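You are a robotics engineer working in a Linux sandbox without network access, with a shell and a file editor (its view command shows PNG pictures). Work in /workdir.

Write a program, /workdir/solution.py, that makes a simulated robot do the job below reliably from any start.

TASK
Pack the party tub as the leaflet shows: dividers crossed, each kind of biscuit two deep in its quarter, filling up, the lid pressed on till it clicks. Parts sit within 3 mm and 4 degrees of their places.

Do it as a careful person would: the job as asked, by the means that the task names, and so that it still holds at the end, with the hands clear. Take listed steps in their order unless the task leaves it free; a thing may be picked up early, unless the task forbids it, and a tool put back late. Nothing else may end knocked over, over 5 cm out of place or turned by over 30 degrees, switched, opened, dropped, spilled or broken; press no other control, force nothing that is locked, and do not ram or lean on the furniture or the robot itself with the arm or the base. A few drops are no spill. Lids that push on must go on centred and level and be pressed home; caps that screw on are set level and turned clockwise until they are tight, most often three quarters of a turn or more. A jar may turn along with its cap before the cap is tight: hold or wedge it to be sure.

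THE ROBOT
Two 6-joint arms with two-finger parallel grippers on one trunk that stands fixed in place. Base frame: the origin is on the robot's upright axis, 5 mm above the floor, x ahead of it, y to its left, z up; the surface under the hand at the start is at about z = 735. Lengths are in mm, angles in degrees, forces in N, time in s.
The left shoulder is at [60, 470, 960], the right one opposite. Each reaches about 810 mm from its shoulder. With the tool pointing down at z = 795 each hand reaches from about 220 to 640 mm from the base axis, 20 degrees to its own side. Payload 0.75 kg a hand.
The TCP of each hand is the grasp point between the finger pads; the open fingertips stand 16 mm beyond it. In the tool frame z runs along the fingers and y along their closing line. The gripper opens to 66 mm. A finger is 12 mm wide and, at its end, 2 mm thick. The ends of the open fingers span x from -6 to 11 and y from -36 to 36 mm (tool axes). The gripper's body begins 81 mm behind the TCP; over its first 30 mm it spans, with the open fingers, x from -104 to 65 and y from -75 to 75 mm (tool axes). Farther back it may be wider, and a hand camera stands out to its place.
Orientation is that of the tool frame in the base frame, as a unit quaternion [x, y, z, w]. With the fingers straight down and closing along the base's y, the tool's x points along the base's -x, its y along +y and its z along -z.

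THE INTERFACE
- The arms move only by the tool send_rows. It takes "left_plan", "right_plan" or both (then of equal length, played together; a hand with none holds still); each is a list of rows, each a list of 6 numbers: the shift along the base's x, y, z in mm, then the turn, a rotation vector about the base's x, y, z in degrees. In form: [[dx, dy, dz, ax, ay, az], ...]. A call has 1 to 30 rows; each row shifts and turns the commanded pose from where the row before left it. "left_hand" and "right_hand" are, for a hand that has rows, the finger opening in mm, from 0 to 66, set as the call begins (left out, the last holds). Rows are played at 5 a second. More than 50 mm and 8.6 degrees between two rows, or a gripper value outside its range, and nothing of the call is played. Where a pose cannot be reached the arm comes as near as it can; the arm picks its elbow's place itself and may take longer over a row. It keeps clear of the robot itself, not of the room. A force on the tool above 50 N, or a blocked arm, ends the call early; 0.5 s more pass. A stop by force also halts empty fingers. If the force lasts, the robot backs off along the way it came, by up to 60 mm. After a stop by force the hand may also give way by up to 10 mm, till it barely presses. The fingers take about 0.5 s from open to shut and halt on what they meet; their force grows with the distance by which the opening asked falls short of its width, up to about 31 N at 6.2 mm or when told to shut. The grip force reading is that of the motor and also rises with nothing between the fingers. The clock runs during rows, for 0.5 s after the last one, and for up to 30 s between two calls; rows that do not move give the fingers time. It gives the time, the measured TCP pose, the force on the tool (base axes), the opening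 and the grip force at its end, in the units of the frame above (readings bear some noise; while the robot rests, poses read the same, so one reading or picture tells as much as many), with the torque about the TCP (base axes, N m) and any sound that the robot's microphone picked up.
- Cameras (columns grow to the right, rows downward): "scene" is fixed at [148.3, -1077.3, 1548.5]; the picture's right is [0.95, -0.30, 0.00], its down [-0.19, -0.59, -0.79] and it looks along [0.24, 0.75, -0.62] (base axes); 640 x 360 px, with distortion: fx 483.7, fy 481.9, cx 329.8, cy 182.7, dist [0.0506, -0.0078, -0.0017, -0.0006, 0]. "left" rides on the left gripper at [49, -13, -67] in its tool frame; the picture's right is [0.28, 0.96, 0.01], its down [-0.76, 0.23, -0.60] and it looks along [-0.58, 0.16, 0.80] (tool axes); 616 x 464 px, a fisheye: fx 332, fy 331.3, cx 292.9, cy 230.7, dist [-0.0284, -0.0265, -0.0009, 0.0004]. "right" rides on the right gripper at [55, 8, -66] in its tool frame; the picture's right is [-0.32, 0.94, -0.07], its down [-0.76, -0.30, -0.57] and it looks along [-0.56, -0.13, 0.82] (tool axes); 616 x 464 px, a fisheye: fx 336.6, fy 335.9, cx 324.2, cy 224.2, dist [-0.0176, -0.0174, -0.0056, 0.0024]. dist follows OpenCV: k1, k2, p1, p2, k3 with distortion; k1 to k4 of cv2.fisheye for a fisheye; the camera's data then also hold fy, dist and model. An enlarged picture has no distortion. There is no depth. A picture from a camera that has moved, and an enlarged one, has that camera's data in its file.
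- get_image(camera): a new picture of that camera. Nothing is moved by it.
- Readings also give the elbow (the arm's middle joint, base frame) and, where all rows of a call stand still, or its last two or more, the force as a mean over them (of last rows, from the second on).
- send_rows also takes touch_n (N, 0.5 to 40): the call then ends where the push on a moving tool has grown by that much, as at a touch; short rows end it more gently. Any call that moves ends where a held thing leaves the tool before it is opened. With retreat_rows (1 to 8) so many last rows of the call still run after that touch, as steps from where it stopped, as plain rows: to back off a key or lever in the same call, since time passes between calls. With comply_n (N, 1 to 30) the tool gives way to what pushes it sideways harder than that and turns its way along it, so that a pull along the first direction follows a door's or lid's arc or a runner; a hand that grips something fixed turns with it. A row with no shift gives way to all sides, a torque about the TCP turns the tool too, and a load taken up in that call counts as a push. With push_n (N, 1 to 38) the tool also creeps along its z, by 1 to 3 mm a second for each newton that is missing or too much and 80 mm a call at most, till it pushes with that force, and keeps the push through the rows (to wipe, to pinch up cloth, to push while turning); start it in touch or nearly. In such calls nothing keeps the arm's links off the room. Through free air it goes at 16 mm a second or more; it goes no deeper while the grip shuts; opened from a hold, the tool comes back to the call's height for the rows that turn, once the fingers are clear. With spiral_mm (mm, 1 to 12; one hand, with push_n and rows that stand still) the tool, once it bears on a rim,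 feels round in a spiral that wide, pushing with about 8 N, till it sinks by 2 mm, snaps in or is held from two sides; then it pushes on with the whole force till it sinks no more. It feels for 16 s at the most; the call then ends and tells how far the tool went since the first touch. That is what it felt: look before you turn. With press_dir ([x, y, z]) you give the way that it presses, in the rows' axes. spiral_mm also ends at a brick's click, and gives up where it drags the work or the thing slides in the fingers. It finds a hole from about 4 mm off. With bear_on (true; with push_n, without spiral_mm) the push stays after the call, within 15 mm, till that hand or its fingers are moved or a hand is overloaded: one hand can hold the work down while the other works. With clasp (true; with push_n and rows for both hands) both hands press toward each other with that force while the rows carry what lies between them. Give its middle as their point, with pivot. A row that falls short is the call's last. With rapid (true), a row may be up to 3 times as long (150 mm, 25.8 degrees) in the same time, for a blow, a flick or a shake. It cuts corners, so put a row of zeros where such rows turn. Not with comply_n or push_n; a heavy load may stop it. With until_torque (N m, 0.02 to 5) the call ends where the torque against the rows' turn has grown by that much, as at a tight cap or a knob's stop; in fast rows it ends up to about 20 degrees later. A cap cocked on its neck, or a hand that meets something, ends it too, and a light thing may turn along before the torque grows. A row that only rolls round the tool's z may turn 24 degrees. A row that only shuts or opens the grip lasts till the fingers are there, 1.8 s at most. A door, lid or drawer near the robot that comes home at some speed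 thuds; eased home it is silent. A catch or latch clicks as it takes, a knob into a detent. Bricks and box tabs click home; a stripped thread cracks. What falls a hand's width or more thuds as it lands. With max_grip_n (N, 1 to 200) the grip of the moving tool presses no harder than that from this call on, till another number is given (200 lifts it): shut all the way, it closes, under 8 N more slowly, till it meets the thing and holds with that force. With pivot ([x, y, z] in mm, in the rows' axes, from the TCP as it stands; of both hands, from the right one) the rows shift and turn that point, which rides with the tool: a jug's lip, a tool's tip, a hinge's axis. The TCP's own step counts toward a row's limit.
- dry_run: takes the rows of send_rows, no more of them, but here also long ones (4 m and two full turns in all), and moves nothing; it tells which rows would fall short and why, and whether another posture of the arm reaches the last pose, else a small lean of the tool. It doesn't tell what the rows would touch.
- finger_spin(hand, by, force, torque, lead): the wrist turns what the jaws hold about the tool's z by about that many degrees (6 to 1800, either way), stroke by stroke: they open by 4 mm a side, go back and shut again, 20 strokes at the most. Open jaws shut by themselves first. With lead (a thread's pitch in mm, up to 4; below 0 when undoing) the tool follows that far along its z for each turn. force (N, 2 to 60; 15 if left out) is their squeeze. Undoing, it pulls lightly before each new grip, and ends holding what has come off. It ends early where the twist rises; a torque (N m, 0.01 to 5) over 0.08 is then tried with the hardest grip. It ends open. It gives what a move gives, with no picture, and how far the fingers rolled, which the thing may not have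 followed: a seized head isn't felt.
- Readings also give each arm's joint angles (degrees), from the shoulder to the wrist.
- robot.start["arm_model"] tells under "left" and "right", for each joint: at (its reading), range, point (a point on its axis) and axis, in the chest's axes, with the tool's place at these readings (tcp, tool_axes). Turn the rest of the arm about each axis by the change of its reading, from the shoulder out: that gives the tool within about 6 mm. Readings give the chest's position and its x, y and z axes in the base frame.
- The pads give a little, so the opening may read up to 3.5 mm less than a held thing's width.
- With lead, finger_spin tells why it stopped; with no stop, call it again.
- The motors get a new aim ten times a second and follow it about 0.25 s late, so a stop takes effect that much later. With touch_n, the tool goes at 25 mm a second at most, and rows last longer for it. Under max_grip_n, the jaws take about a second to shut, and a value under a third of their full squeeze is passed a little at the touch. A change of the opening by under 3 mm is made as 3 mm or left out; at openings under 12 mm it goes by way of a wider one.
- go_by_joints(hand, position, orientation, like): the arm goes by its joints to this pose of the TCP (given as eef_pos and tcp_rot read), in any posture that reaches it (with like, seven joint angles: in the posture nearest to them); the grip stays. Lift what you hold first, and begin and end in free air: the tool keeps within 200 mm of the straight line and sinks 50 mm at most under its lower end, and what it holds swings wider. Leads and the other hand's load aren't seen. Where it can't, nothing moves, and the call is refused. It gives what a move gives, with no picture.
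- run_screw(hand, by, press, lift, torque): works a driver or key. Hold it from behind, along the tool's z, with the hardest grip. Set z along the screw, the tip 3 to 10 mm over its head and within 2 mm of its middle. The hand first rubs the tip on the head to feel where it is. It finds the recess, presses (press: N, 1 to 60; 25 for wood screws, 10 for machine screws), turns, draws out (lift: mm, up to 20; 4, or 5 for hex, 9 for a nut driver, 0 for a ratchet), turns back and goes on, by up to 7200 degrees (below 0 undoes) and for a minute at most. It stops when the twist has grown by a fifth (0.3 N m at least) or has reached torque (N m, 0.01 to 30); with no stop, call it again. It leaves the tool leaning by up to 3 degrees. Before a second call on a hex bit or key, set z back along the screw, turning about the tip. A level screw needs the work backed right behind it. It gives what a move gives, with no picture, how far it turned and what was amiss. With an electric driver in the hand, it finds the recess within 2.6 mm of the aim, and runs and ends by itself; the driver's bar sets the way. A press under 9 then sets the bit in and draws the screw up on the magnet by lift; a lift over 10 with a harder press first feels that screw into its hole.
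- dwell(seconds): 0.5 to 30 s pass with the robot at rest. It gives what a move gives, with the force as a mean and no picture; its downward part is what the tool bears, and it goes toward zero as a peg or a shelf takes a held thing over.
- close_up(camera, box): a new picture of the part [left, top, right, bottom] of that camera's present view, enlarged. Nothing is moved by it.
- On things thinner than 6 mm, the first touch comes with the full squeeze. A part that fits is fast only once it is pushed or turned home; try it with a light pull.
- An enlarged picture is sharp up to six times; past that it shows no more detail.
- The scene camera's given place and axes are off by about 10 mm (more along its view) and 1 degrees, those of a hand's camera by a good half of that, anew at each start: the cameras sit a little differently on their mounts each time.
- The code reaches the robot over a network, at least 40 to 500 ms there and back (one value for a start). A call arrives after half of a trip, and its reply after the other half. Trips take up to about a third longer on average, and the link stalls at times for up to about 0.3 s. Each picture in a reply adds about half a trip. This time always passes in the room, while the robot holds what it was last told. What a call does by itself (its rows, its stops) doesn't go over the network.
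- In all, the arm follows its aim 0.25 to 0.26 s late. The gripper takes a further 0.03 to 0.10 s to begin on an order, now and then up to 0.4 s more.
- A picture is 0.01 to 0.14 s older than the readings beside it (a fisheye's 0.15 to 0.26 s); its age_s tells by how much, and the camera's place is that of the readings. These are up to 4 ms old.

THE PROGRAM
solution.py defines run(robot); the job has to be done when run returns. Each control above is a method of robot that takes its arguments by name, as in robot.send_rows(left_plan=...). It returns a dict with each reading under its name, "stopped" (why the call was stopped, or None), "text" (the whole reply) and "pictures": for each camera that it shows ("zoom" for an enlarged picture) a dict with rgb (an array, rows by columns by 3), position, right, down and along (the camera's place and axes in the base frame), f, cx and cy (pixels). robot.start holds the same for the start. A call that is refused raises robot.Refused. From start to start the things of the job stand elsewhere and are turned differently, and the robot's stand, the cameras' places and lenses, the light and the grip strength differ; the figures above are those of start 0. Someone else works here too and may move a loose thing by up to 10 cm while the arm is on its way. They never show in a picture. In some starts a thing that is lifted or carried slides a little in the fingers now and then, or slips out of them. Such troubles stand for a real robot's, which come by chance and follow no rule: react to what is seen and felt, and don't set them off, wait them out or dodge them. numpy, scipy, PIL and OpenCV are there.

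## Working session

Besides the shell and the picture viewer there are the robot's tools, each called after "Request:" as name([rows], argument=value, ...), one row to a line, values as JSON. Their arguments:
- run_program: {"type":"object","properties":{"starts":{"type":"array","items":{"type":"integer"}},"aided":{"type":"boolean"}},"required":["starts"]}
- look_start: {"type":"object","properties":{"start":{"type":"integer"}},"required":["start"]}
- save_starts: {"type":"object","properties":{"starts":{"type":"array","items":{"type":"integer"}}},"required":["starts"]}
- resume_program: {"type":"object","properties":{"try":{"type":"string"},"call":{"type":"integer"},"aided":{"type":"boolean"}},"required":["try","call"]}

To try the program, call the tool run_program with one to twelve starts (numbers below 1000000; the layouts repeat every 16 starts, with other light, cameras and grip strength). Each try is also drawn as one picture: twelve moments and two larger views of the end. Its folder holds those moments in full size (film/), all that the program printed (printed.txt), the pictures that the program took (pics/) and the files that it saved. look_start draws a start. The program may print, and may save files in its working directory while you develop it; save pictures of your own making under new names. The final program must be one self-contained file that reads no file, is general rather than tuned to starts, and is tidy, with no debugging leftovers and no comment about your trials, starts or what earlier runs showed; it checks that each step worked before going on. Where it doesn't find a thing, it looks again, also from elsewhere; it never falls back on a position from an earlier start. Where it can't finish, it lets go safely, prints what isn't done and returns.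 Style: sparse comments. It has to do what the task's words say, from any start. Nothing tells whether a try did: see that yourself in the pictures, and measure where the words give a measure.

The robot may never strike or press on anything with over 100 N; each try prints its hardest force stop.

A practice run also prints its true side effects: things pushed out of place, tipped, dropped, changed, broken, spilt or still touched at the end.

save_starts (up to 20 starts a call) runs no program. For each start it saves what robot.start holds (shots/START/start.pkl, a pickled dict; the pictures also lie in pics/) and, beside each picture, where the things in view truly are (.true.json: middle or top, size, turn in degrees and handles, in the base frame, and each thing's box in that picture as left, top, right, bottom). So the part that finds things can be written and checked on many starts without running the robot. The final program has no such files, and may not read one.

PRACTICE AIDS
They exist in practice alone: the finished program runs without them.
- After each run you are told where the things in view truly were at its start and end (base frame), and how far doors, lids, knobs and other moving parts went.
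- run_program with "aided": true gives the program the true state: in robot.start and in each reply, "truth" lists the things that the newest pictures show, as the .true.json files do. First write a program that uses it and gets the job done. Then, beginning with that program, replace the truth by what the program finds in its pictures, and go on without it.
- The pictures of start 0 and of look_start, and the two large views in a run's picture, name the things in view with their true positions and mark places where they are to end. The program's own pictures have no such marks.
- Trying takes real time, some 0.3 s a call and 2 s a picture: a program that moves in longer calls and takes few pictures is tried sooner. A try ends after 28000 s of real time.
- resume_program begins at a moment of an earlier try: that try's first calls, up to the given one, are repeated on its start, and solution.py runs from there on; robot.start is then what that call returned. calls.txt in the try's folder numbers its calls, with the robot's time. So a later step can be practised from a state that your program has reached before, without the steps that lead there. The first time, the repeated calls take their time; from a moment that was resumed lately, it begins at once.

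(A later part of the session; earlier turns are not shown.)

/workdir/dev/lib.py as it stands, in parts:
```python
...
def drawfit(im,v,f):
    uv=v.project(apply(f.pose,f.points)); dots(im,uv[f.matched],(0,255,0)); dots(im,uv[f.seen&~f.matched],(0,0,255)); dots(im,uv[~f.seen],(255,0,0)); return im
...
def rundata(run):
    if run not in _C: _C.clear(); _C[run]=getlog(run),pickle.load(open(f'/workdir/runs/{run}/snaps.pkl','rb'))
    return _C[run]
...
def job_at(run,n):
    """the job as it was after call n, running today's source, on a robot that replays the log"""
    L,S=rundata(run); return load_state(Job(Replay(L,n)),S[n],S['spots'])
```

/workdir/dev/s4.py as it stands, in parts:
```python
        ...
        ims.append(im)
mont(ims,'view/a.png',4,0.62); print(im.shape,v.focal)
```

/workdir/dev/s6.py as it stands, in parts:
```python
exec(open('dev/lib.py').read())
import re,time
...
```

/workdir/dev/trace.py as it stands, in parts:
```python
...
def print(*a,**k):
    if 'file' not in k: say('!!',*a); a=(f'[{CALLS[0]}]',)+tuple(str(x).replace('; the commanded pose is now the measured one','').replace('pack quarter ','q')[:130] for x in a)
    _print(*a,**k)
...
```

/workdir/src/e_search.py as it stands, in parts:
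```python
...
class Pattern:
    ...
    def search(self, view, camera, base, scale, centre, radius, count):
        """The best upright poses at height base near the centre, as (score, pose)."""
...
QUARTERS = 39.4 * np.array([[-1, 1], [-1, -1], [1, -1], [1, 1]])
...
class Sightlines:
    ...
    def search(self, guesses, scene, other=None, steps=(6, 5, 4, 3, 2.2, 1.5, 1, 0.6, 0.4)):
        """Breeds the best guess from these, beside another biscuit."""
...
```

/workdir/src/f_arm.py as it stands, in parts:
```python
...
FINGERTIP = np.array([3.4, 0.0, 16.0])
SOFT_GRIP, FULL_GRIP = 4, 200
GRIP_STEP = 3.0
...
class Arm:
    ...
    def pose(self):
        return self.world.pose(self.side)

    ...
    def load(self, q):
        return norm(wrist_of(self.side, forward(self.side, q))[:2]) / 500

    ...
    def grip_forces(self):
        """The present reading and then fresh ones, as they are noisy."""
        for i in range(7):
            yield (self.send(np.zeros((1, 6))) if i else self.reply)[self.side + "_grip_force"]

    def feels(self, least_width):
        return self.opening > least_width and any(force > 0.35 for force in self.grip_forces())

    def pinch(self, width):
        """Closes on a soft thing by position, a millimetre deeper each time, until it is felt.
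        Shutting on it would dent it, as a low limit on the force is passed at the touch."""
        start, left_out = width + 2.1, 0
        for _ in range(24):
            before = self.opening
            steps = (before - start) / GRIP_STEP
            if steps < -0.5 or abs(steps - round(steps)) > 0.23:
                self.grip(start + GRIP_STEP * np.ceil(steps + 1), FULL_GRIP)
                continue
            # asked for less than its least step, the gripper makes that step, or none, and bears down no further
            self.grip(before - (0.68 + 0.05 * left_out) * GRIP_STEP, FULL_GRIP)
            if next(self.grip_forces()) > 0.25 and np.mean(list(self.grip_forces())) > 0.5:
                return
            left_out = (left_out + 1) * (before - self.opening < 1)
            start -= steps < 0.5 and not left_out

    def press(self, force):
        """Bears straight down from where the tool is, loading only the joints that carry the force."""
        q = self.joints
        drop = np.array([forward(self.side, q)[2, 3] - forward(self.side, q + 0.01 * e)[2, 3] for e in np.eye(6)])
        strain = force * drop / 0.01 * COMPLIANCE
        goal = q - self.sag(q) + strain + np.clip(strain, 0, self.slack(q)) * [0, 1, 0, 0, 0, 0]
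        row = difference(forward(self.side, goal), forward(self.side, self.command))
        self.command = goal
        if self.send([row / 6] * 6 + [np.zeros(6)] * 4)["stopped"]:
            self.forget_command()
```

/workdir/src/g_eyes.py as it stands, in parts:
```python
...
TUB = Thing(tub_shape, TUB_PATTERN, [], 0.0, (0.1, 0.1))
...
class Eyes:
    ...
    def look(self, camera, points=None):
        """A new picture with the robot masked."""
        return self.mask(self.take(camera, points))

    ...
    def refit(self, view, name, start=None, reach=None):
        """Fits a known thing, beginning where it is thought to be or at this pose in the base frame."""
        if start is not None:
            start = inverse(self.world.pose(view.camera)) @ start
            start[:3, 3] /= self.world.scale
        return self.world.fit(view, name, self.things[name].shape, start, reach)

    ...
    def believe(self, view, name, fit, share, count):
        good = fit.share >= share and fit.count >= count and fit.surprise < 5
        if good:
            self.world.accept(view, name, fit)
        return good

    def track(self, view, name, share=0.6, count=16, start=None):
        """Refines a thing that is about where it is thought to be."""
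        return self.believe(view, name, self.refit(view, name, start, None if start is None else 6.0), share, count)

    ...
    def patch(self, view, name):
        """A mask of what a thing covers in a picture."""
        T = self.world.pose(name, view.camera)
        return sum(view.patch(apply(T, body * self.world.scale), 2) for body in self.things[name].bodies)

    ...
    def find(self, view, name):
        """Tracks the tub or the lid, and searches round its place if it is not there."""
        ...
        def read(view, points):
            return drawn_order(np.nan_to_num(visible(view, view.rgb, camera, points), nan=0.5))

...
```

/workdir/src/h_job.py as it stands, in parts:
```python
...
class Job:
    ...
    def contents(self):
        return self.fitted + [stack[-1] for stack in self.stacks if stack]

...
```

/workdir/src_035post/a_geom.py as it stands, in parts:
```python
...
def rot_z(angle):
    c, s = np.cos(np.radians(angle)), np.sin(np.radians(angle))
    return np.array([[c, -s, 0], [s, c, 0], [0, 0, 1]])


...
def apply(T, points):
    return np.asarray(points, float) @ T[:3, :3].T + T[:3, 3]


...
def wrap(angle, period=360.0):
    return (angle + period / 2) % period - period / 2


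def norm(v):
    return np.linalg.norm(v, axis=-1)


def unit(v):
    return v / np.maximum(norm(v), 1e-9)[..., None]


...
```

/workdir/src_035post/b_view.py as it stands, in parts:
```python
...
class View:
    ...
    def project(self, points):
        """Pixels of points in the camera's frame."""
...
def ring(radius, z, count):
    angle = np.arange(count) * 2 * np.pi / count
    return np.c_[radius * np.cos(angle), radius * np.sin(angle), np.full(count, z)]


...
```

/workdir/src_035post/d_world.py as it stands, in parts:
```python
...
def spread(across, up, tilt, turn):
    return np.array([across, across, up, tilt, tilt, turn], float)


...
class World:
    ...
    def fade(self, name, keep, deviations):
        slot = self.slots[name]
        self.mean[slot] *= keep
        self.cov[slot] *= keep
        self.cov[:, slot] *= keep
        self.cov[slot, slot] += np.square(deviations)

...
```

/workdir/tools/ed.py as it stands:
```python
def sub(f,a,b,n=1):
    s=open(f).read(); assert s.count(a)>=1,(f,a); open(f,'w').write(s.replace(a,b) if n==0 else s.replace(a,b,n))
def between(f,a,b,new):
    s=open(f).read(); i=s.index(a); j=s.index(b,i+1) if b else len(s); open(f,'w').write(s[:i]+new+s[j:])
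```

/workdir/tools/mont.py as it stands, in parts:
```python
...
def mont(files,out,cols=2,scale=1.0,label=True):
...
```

Request:
run_program(starts=[85,88,89,90,91,92,93,94], aided=true)

```text
start 85: the program ran to its end; ended at 820 s after 490 calls; force stops 0; side effects: none; picture: runs/041_start85/film.png
truly, at the start (base frame, mm): party tub middle [420.0, -34.0, 763.0], turned -67.0 degrees; tub divider middle [435.0, -371.0, 764.0], turned -173.0 degrees; tub divider middle [434.0, -406.0, 764.0], turned -167.0 degrees; pandan biscuit middle [316.0, 181.0, 750.0], turned -135.0 degrees; pandan biscuit middle [292.0, 312.0, 750.0], turned 0.0 degrees; chocolate biscuit middle [248.0, 150.0, 750.0], turned -97.0 degrees; chocolate biscuit middle [319.0, 115.0, 750.0], turned -175.0 degrees; strawberry biscuit middle [233.0, 303.0, 750.0], turned -80.0 degrees; strawberry biscuit middle [309.0, 250.0, 750.0], turned -175.0 degrees; butter biscuit middle [263.0, 99.0, 750.0], turned 115.0 degrees; butter biscuit middle [247.0, 220.0, 750.0], turned 111.0 degrees; tub lid middle [439.0, -258.0, 763.0], turned -80.0 degrees; middle bearing block middle [470.0, 316.0, 762.0], turned -137.0 degrees; lower bearing block middle [395.0, 375.0, 750.0], turned -31.0 degrees; upper bearing block middle [514.0, 382.0, 761.0], turned -131.0 degrees; middle bearing block middle [477.0, 454.0, 762.0], turned -78.0 degrees
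truly, at the end (base frame, mm): party tub middle [418.0, -36.0, 763.0], turned -68.0 degrees; tub divider middle [418.0, -36.0, 761.0], turned -68.0 degrees; tub divider middle [418.0, -36.0, 761.0], turned 22.0 degrees; pandan biscuit middle [439.0, 11.0, 762.0], turned -150.0 degrees; pandan biscuit middle [438.0, 11.0, 750.0], turned -30.0 degrees; chocolate biscuit middle [467.0, -55.0, 762.0], turned -52.0 degrees; chocolate biscuit middle [466.0, -56.0, 750.0], turned 139.0 degrees; strawberry biscuit middle [397.0, -83.0, 762.0], turned -19.0 degrees; strawberry biscuit middle [398.0, -83.0, 750.0], turned 110.0 degrees; butter biscuit middle [369.0, -17.0, 750.0], turned 84.0 degrees; butter biscuit middle [370.0, -16.0, 762.0], turned -69.0 degrees; tub lid middle [418.0, -36.0, 794.0], turned -68.0 degrees; lower bearing block middle [404.0, 459.0, 750.0], turned -81.0 degrees; lower bearing block middle [395.0, 375.0, 750.0], turned -31.0 degrees; middle bearing block middle [477.0, 454.0, 762.0], turned -78.0 degrees; upper bearing block middle [514.0, 382.0, 761.0], turned -131.0 degrees

start 88: the program ran to its end; ended at 802 s after 492 calls; force stops 0; side effects: none; picture: runs/041_start88/film.png
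truly, at the start (base frame, mm): party tub middle [472.0, -197.0, 766.0], turned -73.0 degrees; tub divider middle [499.0, -559.0, 767.0], turned 158.0 degrees; tub divider middle [494.0, -627.0, 767.0], turned -178.0 degrees; pandan biscuit middle [355.0, -45.0, 752.0], turned -145.0 degrees; pandan biscuit middle [404.0, 99.0, 752.0], turned -150.0 degrees; chocolate biscuit middle [329.0, 151.0, 752.0], turned -147.0 degrees; chocolate biscuit middle [415.0, 190.0, 752.0], turned 60.0 degrees; strawberry biscuit middle [339.0, 88.0, 752.0], turned 22.0 degrees; strawberry biscuit middle [335.0, 17.0, 752.0], turned 159.0 degrees; butter biscuit middle [425.0, 45.0, 752.0], turned -148.0 degrees; butter biscuit middle [421.0, -45.0, 752.0], turned 81.0 degrees; tub lid middle [477.0, -420.0, 766.0], turned 97.0 degrees; biscuit tray middle [387.0, 68.0, 746.0], turned -86.0 degrees; lower bearing block middle [515.0, 206.0, 750.0], turned -60.0 degrees; lower bearing block middle [496.0, 262.0, 750.0], turned -95.0 degrees; middle bearing block middle [580.0, 178.0, 762.0], turned -49.0 degrees
truly, at the end (base frame, mm): party tub middle [472.0, -197.0, 766.0], turned -72.0 degrees; tub divider middle [472.0, -197.0, 763.0], turned -72.0 degrees; tub divider middle [471.0, -197.0, 763.0], turned -162.0 degrees; pandan biscuit middle [499.0, -146.0, 752.0], turned -174.0 degrees; pandan biscuit middle [498.0, -146.0, 764.0], turned 119.0 degrees; chocolate biscuit middle [524.0, -224.0, 764.0], turned 14.0 degrees; strawberry biscuit middle [446.0, -248.0, 764.0], turned 7.0 degrees; strawberry biscuit middle [446.0, -248.0, 752.0], turned 159.0 degrees; butter biscuit middle [419.0, -169.0, 764.0], turned 166.0 degrees; butter biscuit middle [420.0, -169.0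, 752.0], turned 51.0 degrees; tub lid middle [472.0, -197.0, 800.0], turned 108.0 degrees; lid board middle [487.0, -480.0, 752.0], turned -85.0 degrees; handwheel roller middle [479.0, 667.0, 777.0], turned -70.0 degrees; lower bearing block middle [496.0, 262.0, 750.0], turned -95.0 degrees; roller rest middle [515.0, 697.0, 761.0], turned -70.0 degrees; plain roller middle [561.0, 707.0, 777.0], turned -70.0 degrees

start 89: the program ran to its end; ended at 752 s after 476 calls; force stops 0; side effects: none; picture: runs/041_start89/film.png
truly, at the start (base frame, mm): party tub middle [402.0, -206.0, 764.0], turned -97.0 degrees; tub divider middle [371.0, -567.0, 766.0], turned 152.0 degrees; tub divider middle [324.0, -623.0, 766.0], turned 147.0 degrees; pandan biscuit middle [329.0, 52.0, 751.0], turned 169.0 degrees; pandan biscuit middle [407.0, 26.0, 751.0], turned -172.0 degrees; chocolate biscuit middle [412.0, 161.0, 751.0], turned -118.0 degrees; chocolate biscuit middle [391.0, 99.0, 751.0], turned -76.0 degrees; strawberry biscuit middle [315.0, -16.0, 751.0], turned -77.0 degrees; strawberry biscuit middle [390.0, -29.0, 751.0], turned -101.0 degrees; butter biscuit middle [351.0, 171.0, 751.0], turned -87.0 degrees; butter biscuit middle [338.0, 115.0, 751.0], turned 59.0 degrees; tub lid middle [405.0, -463.0, 765.0], turned -25.0 degrees; biscuit tray middle [364.0, 70.0, 746.0], turned -97.0 degrees; lower bearing block middle [542.0, 215.0, 750.0], turned -114.0 degrees; middle bearing block middle [577.0, 158.0, 761.0], turned -87.0 degrees; lower bearing block middle [519.0, 293.0, 750.0], turned -41.0 degrees
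truly, at the end (base frame, mm): party tub middle [400.0, -208.0, 764.0], turned -97.0 degrees; tub divider middle [400.0, -208.0, 762.0], turned -97.0 degrees; tub divider middle [400.0, -208.0, 762.0], turned 173.0 degrees; pandan biscuit middle [443.0, -173.0, 751.0], turned 94.0 degrees; pandan biscuit middle [445.0, -174.0, 763.0], turned 158.0 degrees; chocolate biscuit middle [433.0, -251.0, 763.0], turned 157.0 degrees; chocolate biscuit middle [433.0, -252.0, 751.0], turned 146.0 degrees; strawberry biscuit middle [357.0, -243.0, 751.0], turned -137.0 degrees; strawberry biscuit middle [356.0, -243.0, 763.0], turned 125.0 degrees; butter biscuit middle [365.0, -165.0, 763.0], turned -112.0 degrees; butter biscuit middle [368.0, -164.0, 751.0], turned 26.0 degrees; tub lid middle [400.0, -208.0, 797.0], turned -7.0 degrees; lid board middle [404.0, -506.0, 751.0], turned -118.0 degrees; lower bearing block middle [519.0, 293.0, 750.0], turned -41.0 degrees; roller rest middle [532.0, 674.0, 760.0], turned -41.0 degrees; middle bearing block middle [593.0, 272.0, 761.0], turned -93.0 degrees

start 90: the program ran to its end; ended at 972 s after 577 calls; force stops 0; side effects: none; picture: runs/041_start90/film.png
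truly, at the start (base frame, mm): party tub middle [405.0, -177.0, 767.0], turned -68.0 degrees; tub divider middle [460.0, -527.0, 768.0], turned -173.0 degrees; tub divider middle [467.0, -584.0, 768.0], turned 164.0 degrees; chocolate biscuit middle [280.0, 111.0, 753.0], turned -124.0 degrees; chocolate biscuit middle [374.0, -3.0, 753.0], turned -167.0 degrees; pandan biscuit middle [266.0, 195.0, 753.0], turned -110.0 degrees; pandan biscuit middle [311.0, -30.0, 753.0], turned -75.0 degrees; strawberry biscuit middle [354.0, 109.0, 753.0], turned 92.0 degrees; strawberry biscuit middle [300.0, 41.0, 753.0], turned 77.0 degrees; butter biscuit middle [346.0, 188.0, 753.0], turned -106.0 degrees; butter biscuit middle [365.0, 51.0, 753.0], turned -74.0 degrees; tub lid middle [426.0, -407.0, 767.0], turned -80.0 degrees; biscuit tray middle [318.0, 83.0, 748.0], turned -82.0 degrees; lower bearing block middle [433.0, 232.0, 751.0], turned -122.0 degrees; middle bearing block middle [518.0, 249.0, 763.0], turned -80.0 degrees; lid board middle [451.0, -455.0, 753.0], turned -83.0 degrees
truly, at the end (base frame, mm): party tub middle [404.0, -179.0, 767.0], turned -68.0 degrees; tub divider middle [404.0, -180.0, 764.0], turned -68.0 degrees; tub divider middle [405.0, -179.0, 764.0], turned -158.0 degrees; chocolate biscuit middle [427.0, -126.0, 765.0], turned -34.0 degrees; chocolate biscuit middle [427.0, -126.0, 753.0], turned -167.0 degrees; pandan biscuit middle [456.0, -201.0, 765.0], turned -178.0 degrees; strawberry biscuit middle [382.0, -232.0, 765.0], turned 39.0 degrees; butter biscuit middle [351.0, -156.0, 765.0], turned 162.0 degrees; butter biscuit middle [352.0, -156.0, 753.0], turned 91.0 degrees; tub lid middle [404.0, -179.0, 801.0],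 turned -68.0 degrees; lid board middle [451.0, -455.0, 753.0], turned -83.0 degrees; lower bearing block middle [434.0, 358.0, 751.0], turned -56.0 degrees; upper bearing block middle [530.0, 378.0, 762.0], turned -117.0 degrees; middle bearing block middle [507.0, 315.0, 763.0], turned -39.0 degrees; bridge bar middle [567.0, 553.0, 748.0], turned -84.0 degrees; lower bearing block middle [433.0, 232.0, 751.0], turned -122.0 degrees
[422] pack the biscuits: the pandan biscuit 7 has moved

start 91: the program ran to its end; ended at 860 s after 482 calls; force stops 0; side effects: none; picture: runs/041_start91/film.png
truly, at the start (base frame, mm): party tub middle [352.0, -269.0, 760.0], turned 170.0 degrees; tub divider middle [315.0, -572.0, 762.0], turned 176.0 degrees; tub divider middle [303.0, -637.0, 762.0], turned 175.0 degrees; chocolate biscuit middle [322.0, 148.0, 747.0], turned -97.0 degrees; chocolate biscuit middle [409.0, 38.0, 747.0], turned -176.0 degrees; pandan biscuit middle [422.0, 129.0, 747.0], turned -43.0 degrees; pandan biscuit middle [374.0, -83.0, 747.0], turned 98.0 degrees; strawberry biscuit middle [295.0, -66.0, 747.0], turned -103.0 degrees; strawberry biscuit middle [344.0, 62.0, 747.0], turned 175.0 degrees; butter biscuit middle [327.0, -14.0, 747.0], turned 141.0 degrees; butter biscuit middle [383.0, -9.0, 747.0], turned 35.0 degrees; tub lid middle [326.0, -450.0, 761.0], turned 84.0 degrees; biscuit tray middle [355.0, 31.0, 742.0], turned -102.0 degrees; middle bearing block middle [599.0, 92.0, 757.0], turned -109.0 degrees; lower bearing block middle [537.0, 198.0, 746.0], turned -79.0 degrees; lower bearing block middle [543.0, 252.0, 746.0], turned -72.0 degrees
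truly, at the end (base frame, mm): party tub middle [350.0, -271.0, 760.0], turned 170.0 degrees; tub divider middle [350.0, -271.0, 758.0], turned -100.0 degrees; tub divider middle [350.0, -271.0, 758.0], turned 170.0 degrees; chocolate biscuit middle [394.0, -241.0, 759.0], turned 30.0 degrees; chocolate biscuit middle [393.0, -241.0, 747.0], turned -115.0 degrees; pandan biscuit middle [380.0, -315.0, 759.0], turned 108.0 degrees; pandan biscuit middle [380.0, -315.0, 747.0], turned 53.0 degrees; strawberry biscuit middle [305.0, -302.0, 759.0], turned -23.0 degrees; butter biscuit middle [320.0, -227.0, 747.0], turned 171.0 degrees; butter biscuit middle [320.0, -226.0, 759.0], turned 66.0 degrees; tub lid middle [350.0, -271.0, 792.0], turned 170.0 degrees; lid board middle [314.0, -516.0, 747.0], turned -96.0 degrees; handwheel roller middle [610.0, 618.0, 772.0], turned -71.0 degrees; lower bearing block middle [543.0, 252.0, 746.0], turned -72.0 degrees; lower bearing block middle [537.0, 198.0, 746.0], turned -79.0 degrees; roller rest middle [645.0, 645.0, 756.0], turned -71.0 degrees
[305] pack the biscuits: the pandan biscuit 3 has moved

start 92: the program ran to its end; ended at 926 s after 519 calls; force stops 0; side effects: none; picture: runs/041_start92/film.png
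truly, at the start (base frame, mm): party tub middle [360.0, -156.0, 758.0], turned -89.0 degrees; tub divider middle [311.0, -524.0, 760.0], turned 169.0 degrees; tub divider middle [300.0, -581.0, 760.0], turned 169.0 degrees; chocolate biscuit middle [341.0, 194.0, 744.0], turned 145.0 degrees; chocolate biscuit middle [344.0, 134.0, 744.0], turned 177.0 degrees; pandan biscuit middle [404.0, 207.0, 744.0], turned -132.0 degrees; pandan biscuit middle [422.0, 56.0, 744.0], turned 56.0 degrees; strawberry biscuit middle [338.0, 75.0, 744.0], turned -72.0 degrees; strawberry biscuit middle [330.0, 9.0, 744.0], turned -158.0 degrees; butter biscuit middle [412.0, 120.0, 744.0], turned 60.0 degrees; butter biscuit middle [418.0, -15.0, 744.0], turned -55.0 degrees; tub lid middle [336.0, -399.0, 759.0], turned 87.0 degrees; biscuit tray middle [376.0, 99.0, 738.0], turned -93.0 degrees; lid board middle [325.0, -452.0, 744.0], turned -101.0 degrees; lower bearing block middle [504.0, 265.0, 743.0], turned -71.0 degrees; lower bearing block middle [473.0, 314.0, 743.0], turned -60.0 degrees
truly, at the end (base frame, mm): party tub middle [358.0, -158.0, 758.0], turned -89.0 degrees; tub divider middle [358.0, -158.0, 756.0], turned -89.0 degrees; tub divider middle [359.0, -157.0, 756.0], turned -179.0 degrees; chocolate biscuit middle [398.0, -115.0, 757.0], turned 175.0 degrees; chocolate biscuit middle [398.0, -116.0, 744.0], turned -153.0 degrees; pandan biscuit middle [401.0, -199.0, 757.0], turned -178.0 degrees; pandan biscuit middle [400.0, -198.0, 744.0], turned -1.0 degrees; strawberry biscuit middle [316.0, -198.0, 757.0], turned -42.0 degrees; strawberry biscuit middle [318.0, -198.0, 744.0], turned -98.0 degrees; butter biscuit middle [316.0, -116.0, 757.0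], turned 89.0 degrees; butter biscuit middle [317.0, -116.0, 744.0], turned -101.0 degrees; tub lid middle [358.0, -158.0, 793.0], turned 91.0 degrees; lid board middle [325.0, -452.0, 744.0], turned -101.0 degrees; lower bearing block middle [473.0, 314.0, 743.0], turned -60.0 degrees; lower bearing block middle [504.0, 265.0, 743.0], turned -71.0 degrees; upper bearing block middle [629.0, 364.0, 753.0], turned -54.0 degrees

start 93: the program ran to its end; ended at 934 s after 594 calls; force stops 0; side effects: none; picture: runs/041_start93/film.png
truly, at the start (base frame, mm): party tub middle [443.0, -149.0, 758.0], turned -88.0 degrees; tub divider middle [541.0, -462.0, 760.0], turned 157.0 degrees; tub divider middle [513.0, -490.0, 760.0], turned 156.0 degrees; pandan biscuit middle [468.0, 17.0, 746.0], turned -148.0 degrees; pandan biscuit middle [543.0, 207.0, 746.0], turned -123.0 degrees; chocolate biscuit middle [555.0, 148.0, 746.0], turned -120.0 degrees; chocolate biscuit middle [550.0, 80.0, 746.0], turned 59.0 degrees; strawberry biscuit middle [523.0, 21.0, 746.0], turned 37.0 degrees; strawberry biscuit middle [464.0, 213.0, 746.0], turned -19.0 degrees; butter biscuit middle [473.0, 140.0, 746.0], turned 39.0 degrees; butter biscuit middle [455.0, 89.0, 746.0], turned 64.0 degrees; tub lid middle [531.0, -323.0, 759.0], turned 4.0 degrees; biscuit tray middle [509.0, 111.0, 741.0], turned -96.0 degrees; lid board middle [567.0, -402.0, 746.0], turned -113.0 degrees; lower bearing block middle [585.0, 321.0, 745.0], turned -87.0 degrees
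truly, at the end (base frame, mm): party tub middle [441.0, -149.0, 758.0], turned -89.0 degrees; tub divider middle [441.0, -149.0, 756.0], turned -89.0 degrees; tub divider middle [442.0, -149.0, 756.0], turned -179.0 degrees; pandan biscuit middle [478.0, -113.0, 746.0], turned 150.0 degrees; pandan biscuit middle [478.0, -113.0, 757.0], turned 164.0 degrees; chocolate biscuit middle [479.0, -185.0, 757.0], turned 168.0 degrees; chocolate biscuit middle [479.0, -184.0, 746.0], turned -13.0 degrees; strawberry biscuit middle [405.0, -185.0, 746.0], turned -21.0 degrees; strawberry biscuit middle [406.0, -186.0, 757.0], turned -91.0 degrees; butter biscuit middle [405.0, -112.0, 757.0], turned 70.0 degrees; butter biscuit middle [404.0, -112.0, 746.0], turned 24.0 degrees; tub lid middle [441.0, -149.0, 788.0], turned 1.0 degrees; lid board middle [566.0, -403.0, 746.0], turned -114.0 degrees; lower bearing block middle [574.0, 398.0, 745.0], turned -80.0 degrees; lower bearing block middle [585.0, 321.0, 745.0], turned -87.0 degrees; middle bearing block middle [660.0, 393.0, 757.0], turned -118.0 degrees
[108] pack the biscuits: the butter biscuit 2 has moved

start 94: the program ran to its end; ended at 912 s after 540 calls; force stops 0; side effects: biscuit strawberry broken; picture: runs/041_start94/film.png
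truly, at the start (base frame, mm): party tub middle [329.0, -77.0, 754.0], turned -90.0 degrees; tub divider middle [349.0, -409.0, 756.0], turned -174.0 degrees; tub divider middle [355.0, -462.0, 756.0], turned -156.0 degrees; chocolate biscuit middle [364.0, 186.0, 741.0], turned -153.0 degrees; chocolate biscuit middle [385.0, 128.0, 741.0], turned 51.0 degrees; pandan biscuit middle [370.0, 242.0, 741.0], turned 24.0 degrees; pandan biscuit middle [315.0, 108.0, 741.0], turned 38.0 degrees; strawberry biscuit middle [289.0, 312.0, 741.0], turned 10.0 degrees; strawberry biscuit middle [301.0, 175.0, 741.0], turned 46.0 degrees; butter biscuit middle [288.0, 235.0, 741.0], turned 57.0 degrees; butter biscuit middle [357.0, 305.0, 741.0], turned -122.0 degrees; tub lid middle [411.0, -289.0, 755.0], turned -74.0 degrees; lower bearing block middle [447.0, 326.0, 741.0], turned -91.0 degrees; biscuit tray middle [325.0, 214.0, 737.0], turned -82.0 degrees; middle bearing block middle [523.0, 330.0, 754.0], turned -83.0 degrees; middle bearing block middle [507.0, 401.0, 754.0], turned -78.0 degrees
truly, at the end (base frame, mm): party tub middle [328.0, -80.0, 754.0], turned -90.0 degrees; tub divider middle [328.0, -80.0, 752.0], turned -90.0 degrees; tub divider middle [328.0, -80.0, 752.0], turned 180.0 degrees; chocolate biscuit middle [365.0, -43.0, 741.0], turned -17.0 degrees; chocolate biscuit middle [365.0, -42.0, 753.0], turned -70.0 degrees; pandan biscuit middle [367.0, -117.0, 753.0], turned 9.0 degrees; pandan biscuit middle [365.0, -118.0, 741.0], turned 67.0 degrees; strawberry biscuit middle [291.0, -117.0, 753.0], turned 10.0 degrees; strawberry biscuit middle [290.0, -117.0, 741.0], turned 63.0 degrees; butter biscuit middle [290.0, -42.0, 741.0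], turned 11.0 degrees; butter biscuit middle [291.0, -43.0, 753.0], turned 178.0 degrees; tub lid middle [328.0, -80.0, 786.0], turned 0.0 degrees; lid board middle [342.0, -341.0, 741.0], turned -84.0 degrees; lower bearing block middle [459.0, 443.0, 741.0], turned -27.0 degrees; middle bearing block middle [507.0, 401.0, 754.0], turned -78.0 degrees; lower bearing block middle [447.0, 326.0, 741.0], turned -91.0 degrees
```

```bash
cd /workdir && python3 tools/score.py 041_start{85,88,89,90,91,92,93,94} | cut -c1-420; grep -nE "take_biscuit straw|close_on straw|PLACE st" runs/041_start94/trace.txt; cat tools/pinches.py; ls runs/041_start94
```

```text
041_start85 div z4 (0.0,0.0) y0 t0; div z4 (0.9,-0.4) y0 t180; paBL z15 (0.1,-1.2); paBL z4 (-0.4,0.1); chBR z15 (1.4,1.0); chBR z4 (0.1,0.4); stFR z15 (-0.1,1.2); stFR z4 (0.8,0.9); buFL z4 (-1.4,-1.0); buFL z15 (0.3,0.5); lid z39 (0.0,0.0) y0 t0
041_start88 div z4 (0.0,0.0) y0 t0; div z4 (-1.0,0.3) y0 t180; paBL z4 (-0.2,-1.5); paBL z17 (-1.1,-1.1); chBR z4 (-1.5,0.2); chBR z17 (-0.5,-0.1); stFR z17 (1.1,1.1); stFR z4 (0.2,1.5); buFL z17 (-0.1,1.4); buFL z4 (0.5,0.1); lid z44 (0.0,0.0) y-1 t0
041_start89 div z4 (-0.1,1.0) y0 t0; div z4 (-0.1,1.0) y0 t180; paBL z4 (-0.7,0.8); paBL z16 (1.4,0.1); chBR z16 (-1.2,0.5); chBR z4 (-1.2,0.5); stFR z4 (0.6,0.2); stFR z16 (-0.3,-0.9); buFL z16 (-0.8,-0.7); buFL z4 (2.0,0.6); lid z41 (0.0,0.0) y0 t0
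041_start90 div z5 (-0.4,-0.9) y0 t0; div z5 (0.9,-0.4) y0 t180; chBL z17 (0.3,-0.4); chBL z5 (0.3,-0.4); paBR z17 (-0.9,1.0); paBR z5 (-1.3,0.1); stFR z17 (0.6,-0.0); stFR z5 (0.6,-0.0); buFL z17 (0.4,0.3); buFL z5 (1.3,-0.1); lid z43 (0.0,0.0) y0 t0
041_start91 div z4 (0.0,0.0) y0 t0; div z4 (0.0,0.0) y0 t180; chBL z16 (-0.3,-1.2); chBL z4 (-1.3,-1.4); paBR z16 (-1.2,0.3); paBR z4 (-1.2,0.3); stFR z4 (-0.5,0.1); stFR z16 (-0.5,0.1); buFL z4 (1.2,-0.3); buFL z16 (1.1,0.7); lid z41 (0.0,0.0) y0 t0
041_start92 div z4 (0.0,0.0) y0 t0; div z4 (1.0,1.0) y0 t180; chBL z17 (-0.6,0.9); chBL z4 (-0.6,-0.1); paBR z17 (0.9,-0.4); paBR z4 (-0.1,0.6); stFR z17 (-1.3,2.1); stFR z4 (0.7,2.1); buFL z17 (0.1,1.4); buFL z4 (2.1,1.3); lid z43 (0.0,0.0) y0 t0
041_start93 div z4 (1.0,-0.0) y0 t0; div z4 (1.0,-0.0) y0 t180; paBL z4 (1.2,-0.1); paBL z15 (1.2,-1.1); chBR z15 (0.9,0.8); chBR z4 (1.9,0.8); stFR z4 (0.8,1.1); stFR z15 (0.8,0.1); buFL z15 (1.1,1.2); buFL z4 (1.1,1.2); lid z39 (0.0,0.0) y0 t0
041_start94 div z4 (0.0,0.0) y0 t0; div z4 (0.0,0.0) y0 t180; chBL z4 (-1.2,-1.2); chBL z16 (-1.2,-0.2); paBR z16 (0.8,0.2); paBR z4 (-1.2,0.2); stFR z16 (1.2,1.2); stFR z4 (0.2,1.2); buFL z4 (0.2,-0.2); buFL z16 (0.2,-1.2); lid z57 (-1.0,-1.0) y-1 t0
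501:[146] == take_biscuit strawberry biscuit 14 left
514:[163]    close_on strawberry biscuit 14 tips in thing [1.7 0.3 5.7] pitch 3 depth 1.2 F 0.9
553:[175] == take_biscuit strawberry biscuit 14 right
563:[190]    close_on strawberry biscuit 14 tips in thing [-1.0 -2.7  2.4] pitch 1 depth 1.2 F 0.9
580:[201]    PLACE st r L 0 [-0.6  0.4  4.6] tilt 3 pitch 3 room 0.3 toolx [ 0.0 -1.0]
808:[296] == take_biscuit strawberry biscuit 12 left
818:[311]    close_on strawberry biscuit 12 tips in thing [ 0.8 -0.5  6.1] pitch 3 depth 1.3 F 0.6
848:[322] == take_biscuit strawberry biscuit 12 right
877:[373]    close_on strawberry biscuit 12 tips in thing [ 0.1 -0.6  3.1] pitch 0 depth 6.4 F 0.8
894:[386]    PLACE st r L 1 [-0.4 -1.5  3.4] tilt 0 pitch 0 room 5.0 toolx [-0.0 -1.0]
import sys,re
for run in sys.argv[1:]:
    cur=[]
    for l in open(f'/workdir/runs/{run}/trace.txt'):
        if '== take_biscuit' in l: cur=[]
        m=re.search(r' grip ([\d.]+) (\d+) -> ([\d.]+) (-?[\d.]+)',l)
        if m: cur.append(f"{m[3]}{'!' if m[2]=='200' else ''}"+(f"({m[4]})" if float(m[4])>0.3 else ''))
        m=re.search(r'\[(\d+)\] +close_on (\w+) biscuit.*thing (\[.*\]) pitch (\d+) depth (\S+)',l)
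        if m: print(run[-2:],m[1],m[2][:2],'d',m[5],re.sub(' +',' ',m[3]),' '.join(cur))
calls.txt
film
film.png
log.pkl
pics
printed.txt
snaps.pkl
solution.py
trace.txt
views.pkl
```

```bash
cd /workdir && python3 - <<'E'
import pickle
L=pickle.load(open('runs/041_start94/log.pkl','rb'))
def show(a,b,side):
    o=[]
    for i in range(a,b):
        n,k,r=L[i]
        if n!='send_rows': continue
        h=k.get(side+'_hand')
        o.append((f"\n{i} ask {h:.2f} -> {r[side+'_opening']}:" if h is not None else '')+f" {r[side+'_grip_force']}"+(f"/{r[side+'_opening']}" if h is None else ''))
    print(''.join(o))
show(297,322,'left'); show(323,390,'right')
E
python3 tools/pinches.py 041_start{85,88,89,90,91,92,93,94} | awk '{print $1,$2,$3,$5}' | sort -k4 -n -r | head -14 | tr '\n' ';'
```

```text
297 ask 50.46 -> 49.9: 0.0 0.0/49.9
300 ask 50.46 -> 49.9: 0.1 0.2/49.9
302 ask 47.86 -> 47.0: 0.1
303 ask 44.96 -> 43.9: 0.1
304 ask 41.86 -> 41.0: 0.0
305 ask 38.96 -> 38.2: 0.6 0.9/38.2 1.4/38.2 0.5/38.2 0.6/38.2 0.7/38.2 0.6/38.2 0.7/38.2 0.7/38.2 0.8/38.2 0.8/38.2
317 ask 48.20 -> 48.2: 0.0 0.1/48.2 0.0/48.2 0.1/48.2 0.0/48.2

323 ask 50.46 -> 50.9: 0.1
325 ask 50.46 -> 50.9: 0.1 0.0/50.9 0.0/50.9
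328 ask 48.86 -> 47.8: 0.0
329 ask 45.76 -> 44.9: 0.1
330 ask 42.86 -> 41.8: 0.1
331 ask 39.76 -> 38.9: 0.5 0.1/38.9 0.3/38.9 0.8/38.9 0.4/38.9 0.2/38.9 0.5/38.9
338 ask 43.56 -> 43.9: 0.1
339 ask 41.86 -> 40.8: 0.1
340 ask 38.76 -> 38.2: 0.2
341 ask 42.56 -> 42.0: 0.1
342 ask 39.96 -> 39.1: 0.3 0.1/39.1 0.5/39.1 0.4/39.1 0.8/39.1 0.5/39.1 0.4/39.1
349 ask 37.06 -> 36.7: 0.0
350 ask 41.56 -> 41.8: 0.1
351 ask 39.76 -> 38.6: 0.0
352 ask 36.56 -> 35.8: 0.1
353 ask 40.56 -> 40.8: 0.1
354 ask 38.76 -> 37.7: 0.1
355 ask 35.66 -> 34.8: 0.1
356 ask 39.56 -> 39.6: 0.1
357 ask 37.56 -> 36.7: 0.0
358 ask 34.66 -> 33.8: 0.3 0.0/33.8 0.7/33.8 0.1/33.8 0.8/33.8 0.7/33.8 0.7/33.8
365 ask 38.56 -> 38.9: 0.0
366 ask 36.86 -> 35.8: 0.0
367 ask 33.76 -> 33.1: 0.5 0.6/33.1 0.8/33.1 0.8/33.1 0.1/33.1 0.6/33.1 0.8/33.1 0.9/33.1 0.4/33.1 0.6/33.1 0.3/33.1 1.2/33.1 0.5/33.1 0.1/33.1 0.6/33.1 0.4/33.1 1.0/33.1 0.6/33.1
387 ask 44.76 -> 45.1: 0.0 0.0/45.1
389 ask 66.00 -> 66.0: 0.0
94 373 st 6.4;94 311 st 1.3;94 190 st 1.2;94 163 st 1.2;92 166 st 1.2;91 289 st 1.0;94 436 pa 0.9;94 409 pa 0.9;93 411 st 0.9;90 164 st 0.9;94 129 bu 0.8;93 187 st 0.8;85 323 st 0.8;91 154 st 0.7;
```

```bash
cd /workdir && cat > dev/p7.py <<'E'
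import pickle,glob,re,numpy as np
rows=[]; empty=[]; multi=[]
for d in sorted(glob.glob('runs/03[67]_*')+glob.glob('runs/04[1-9]_*')):
    try: L=pickle.load(open(d+'/log.pkl','rb'))
    except Exception: continue
    tr=open(d+'/trace.txt').read()
    for m in re.finditer(r'\[(\d+)\] == take_biscuit (\w+) biscuit \d+ (\w+)',tr):
        a,kind,side=int(m[1]),m[2],m[3]
        c=re.search(r'\[(\d+)\] +(close_on .*depth (\S+)|!!)',tr[m.end():])
        if not c[3]: continue
        b=int(c[1]); W=L[b][2][side+'_opening']+float(c[3]); seq=[]
        for i in range(a+1,len(L)):
            n,k,r=L[i]
            if n!='send_rows': continue
            if side+'_hand' in k:
                if i>b: break
                seq.append([W-r[side+'_opening'],[]])
            if seq: seq[-1][1].append(r[side+'_grip_force'])
        lost=bool(re.search(r'\[(%s)\] !!.*left the'%'|'.join(map(str,range(b,i))),tr))
        for dd,f in seq[:-1]:
            if dd<-2: empty+=f
        near=[(dd,f) for dd,f in seq if dd>-1.2]
        rows.append((kind[:2],seq[-1][0],np.mean(seq[-1][1][:7]),np.mean(seq[-1][1]),np.std(seq[-1][1]),lost,d[5:],b))
        if len(near)>1 or lost: print(d[5:],b,kind[:2],'LOST'*lost,' '.join(f'{dd:.1f}:{np.mean(f[:7]):.2f}/{len(f[:7])}' for dd,f in near[:7]))
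print('empty',np.unique(empty,return_counts=True))
for k in 'bu ch pa st'.split():
    R=[r for r in rows if r[0]==k]; print(k,len(R),'depth',np.percentile([r[1] for r in R],[0,25,50,75,100]).round(1),'force',np.percentile([r[3] for r in R],[0,10,25,50,75,100]).round(2),'sd',np.median([r[4] for r in R]).round(2))
E
python3 dev/p7.py
```

```text
036_start37 191 st  0.5:0.47/7 1.2:0.86/7
036_start37 451 st  0.6:0.44/7 1.1:0.73/7
036_start37 496 st  0.6:0.40/7 1.1:0.89/7
036_start37 698 ch LOST 0.6:2.41/7
036_start65 158 st  1.0:0.44/7 1.7:0.89/7
036_start65 340 st  0.8:0.34/7 1.5:0.96/7
036_start65 594 pa LOST 1.2:0.33/7 -0.5:0.10/1 2.2:0.19/7
036_start65 719 pa  -0.9:0.36/7 1.2:0.00/1 -0.9:0.00/1 2.2:0.00/1 0.2:0.10/1 3.2:0.36/7 -0.9:0.10/1
036_start71 474 st  0.3:0.00/1 -0.6:0.00/1 1.7:1.67/7
037_start75 151 st  1.1:0.44/7 -0.9:0.10/1 1.7:1.14/7
037_start75 408 ch  0.5:0.10/1 0.9:1.57/7
037_start77 115 bu  0.3:0.00/1 -0.8:0.10/1 1.1:2.99/7
037_start77 208 st  0.4:0.36/7 -0.6:0.10/1 1.7:1.99/7
037_start77 338 bu  0.3:0.00/1 0.9:1.37/7
041_start92 166 st  0.4:0.47/7 -0.8:0.00/1 1.2:2.84/7
041_start94 163 st  0.5:0.20/1 1.5:0.81/7
041_start94 373 st  0.6:0.40/7 1.3:0.20/1 0.4:0.43/7 2.8:0.00/1 0.9:0.00/1 3.7:0.10/1 1.8:0.10/1
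empty (array([0. , 0.1, 0.2, 0.3, 0.4, 0.5]), array([1421, 1380,  179,    4,    1,    1]))
bu 72 depth [-24.6   0.1   0.3   0.5   1.1] force [0.   0.98 1.43 1.77 2.19 3.62] sd 0.28
ch 76 depth [-15.4   0.1   0.3   0.5   0.9] force [0.   0.43 1.16 1.8  2.46 3.93] sd 0.27
pa 74 depth [-16.2   0.    0.3   0.6   2.2] force [0.   0.1  1.02 1.85 2.48 3.46] sd 0.26
st 73 depth [-24.8   0.3   0.6   1.    6.4] force [0.   0.1  0.67 0.9  1.32 2.88] sd 0.26
```

```bash
cd /workdir && cp -r src src_041 && python3 - <<'E'
import sys; sys.path.insert(0,'tools')
from ed import *
f='src/f_arm.py'
sub(f,"any(force > 0.35 for force in self.grip_forces())","any(force > TOUCH for force in self.grip_forces())")
sub(f,"SOFT_GRIP, FULL_GRIP = 4, 200","TOUCH, SOFT_GRIP, FULL_GRIP = 0.22, 4, 200")
sub(f,"        start, left_out = width + 2.1, 0\n","        start, left_out, enough = width + 2.1, 0, 0.5\n")
between(f,"            if next(self.grip_forces()) > 0.25 and","    def press(",'''            near = self.opening < width + 1.2 or next(self.grip_forces()) > TOUCH
            force = np.mean(list(self.grip_forces())) if near else 0
            if force > enough:
                return
            left_out = (left_out + 1) * (before - self.opening < 1)
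            start -= steps < 0.5 and not left_out
            # a step must not begin in touch
            if force > TOUCH:
                start, enough = self.opening + 2.1, TOUCH

''')
E
sed -n '/def pinch/,/def press/p' src/f_arm.py
cat > dev/u1.py <<'E'
# accuracy of measuring the lower biscuit in the check picture of the upper one
exec(open('dev/lib.py').read())
import re
np.set_printoptions(precision=1)
out=[]; ims=[]
for run in sys.argv[1:]:
    L,S=rundata(run); tr=open(f'runs/{run}/trace.txt').read()
    for m in re.finditer(r'== check_quarter (\d)\n(?:(?!.*==).*\n)*?\[(\d+)\]    TUB est',tr):
        q,n=int(m[1]),int(m[2])
        if n-1 not in S: continue
        j=job_at(run,n-1); w=j.world; e=j.eyes
        if len(j.stacks[q])<2: continue
        side=L[n][1]['camera']; view=e.look(side)
        if not e.find(view,'tub'): continue
        for nm in j.contents(): e.track(view,nm)
        lo,up=j.stacks[q]; k=w.scale; before=w.pose(lo,'tub')[:2,3]-QUARTERS[q]*k
        T=L[n][2]['truth']; tub=[t for t in T if t['name']=='party tub'][0]; kk=tub['size'][0]/160
        B=sorted([t for t in T if t['name'].startswith(lo.split()[0]+' b')],key=lambda t:t['centre'][2])
        if len(B)<2: continue
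        true=[((np.array(t['centre'])-tub['centre'])@rot_z(wrap(tub['yaw'],90)))[:2]-QUARTERS[q]*kk for t in B]
        upe=w.pose(up,'tub')[:2,3]-QUARTERS[q]*k
        view.hidden+=view.patch(apply(w.pose(up,view.camera),np.r_[ring(20,2,16),ring(20,10,16)]*k),1)
        w.fade(lo,1.0,spread(1.5,0,0,0)); f=e.refit(view,lo,reach=3); ok=e.believe(view,lo,f,0.5,5)
        after=w.pose(lo,'tub')[:2,3]-QUARTERS[q]*k
        ray=unit(w.pose(view.camera,'tub')[:3,3]-w.pose(lo,'tub')[:3,3])
        out.append(np.r_[before,after,true[0],upe,true[1],ok,f.count,f.seen.sum(),ray])
        if norm(after-true[0])>1.4 or norm(before-true[0])>1.4 or not ok: print(run[-2:],n,lo[:2],ok,f.count,f.seen.sum(),'before',before,'after',after,'true',true[0],'ray',ray[:2])
        c=view.project(w.pose(lo,view.camera)[:3,3]).astype(int); im=drawfit(show(view),view,f); ims.append(cv2.getRectSubPix(im,(130,130),tuple(map(float,c))))
A=np.array(out); np.set_printoptions(precision=2)
print(len(A),'before',(A[:,0:2]-A[:,4:6]).std(0),'after',(A[:,2:4]-A[:,4:6]).std(0),'upper',(A[:,6:8]-A[:,8:10]).std(0),'after-before',(A[:,2:4]-A[:,0:2]).std(0),'along ray',np.mean(((A[:,2:4]-A[:,0:2])*unit(A[:,13:15])).sum(1)))
mont(ims[:24],'view/a.png',8,1.4)
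E
export OMP_NUM_THREADS=1 OPENBLAS_NUM_THREADS=1; python3 dev/u1.py 037_start{79,76,73,74,75,77,78,80,81,82} 041_start{85,88,89,90,91,92,93,94}
```

```text
    def pinch(self, width):
        """Closes on a soft thing by position, a millimetre deeper each time, until it is felt.
        Shutting on it would dent it, as a low limit on the force is passed at the touch."""
        start, left_out, enough = width + 2.1, 0, 0.5
        for _ in range(24):
            before = self.opening
            steps = (before - start) / GRIP_STEP
            if steps < -0.5 or abs(steps - round(steps)) > 0.23:
                self.grip(start + GRIP_STEP * np.ceil(steps + 1), FULL_GRIP)
                continue
            # asked for less than its least step, the gripper makes that step, or none, and bears down no further
            self.grip(before - (0.68 + 0.05 * left_out) * GRIP_STEP, FULL_GRIP)
            near = self.opening < width + 1.2 or next(self.grip_forces()) > TOUCH
            force = np.mean(list(self.grip_forces())) if near else 0
            if force > enough:
                return
            left_out = (left_out + 1) * (before - self.opening < 1)
            start -= steps < 0.5 and not left_out
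            # a step must not begin in touch
            if force > TOUCH:
                start, enough = self.opening + 2.1, TOUCH

    def press(self, force):Traceback (most recent call last):
  File "/workdir/dev/u1.py", line 30, in <module>
    print(len(A),'before',(A[:,0:2]-A[:,4:6]).std(0),'after',(A[:,2:4]-A[:,4:6]).std(0),'upper',(A[:,6:8]-A[:,8:10]).std(0),'after-before',(A[:,2:4]-A[:,0:2]).std(0),'along ray',np.mean(((A[:,2:4]-A[:,0:2])*unit(A[:,13:15])).sum(1)))
                           ~^^^^^^^
IndexError: too many indices for array: array is 1-dimensional, but 2 were indexed
```

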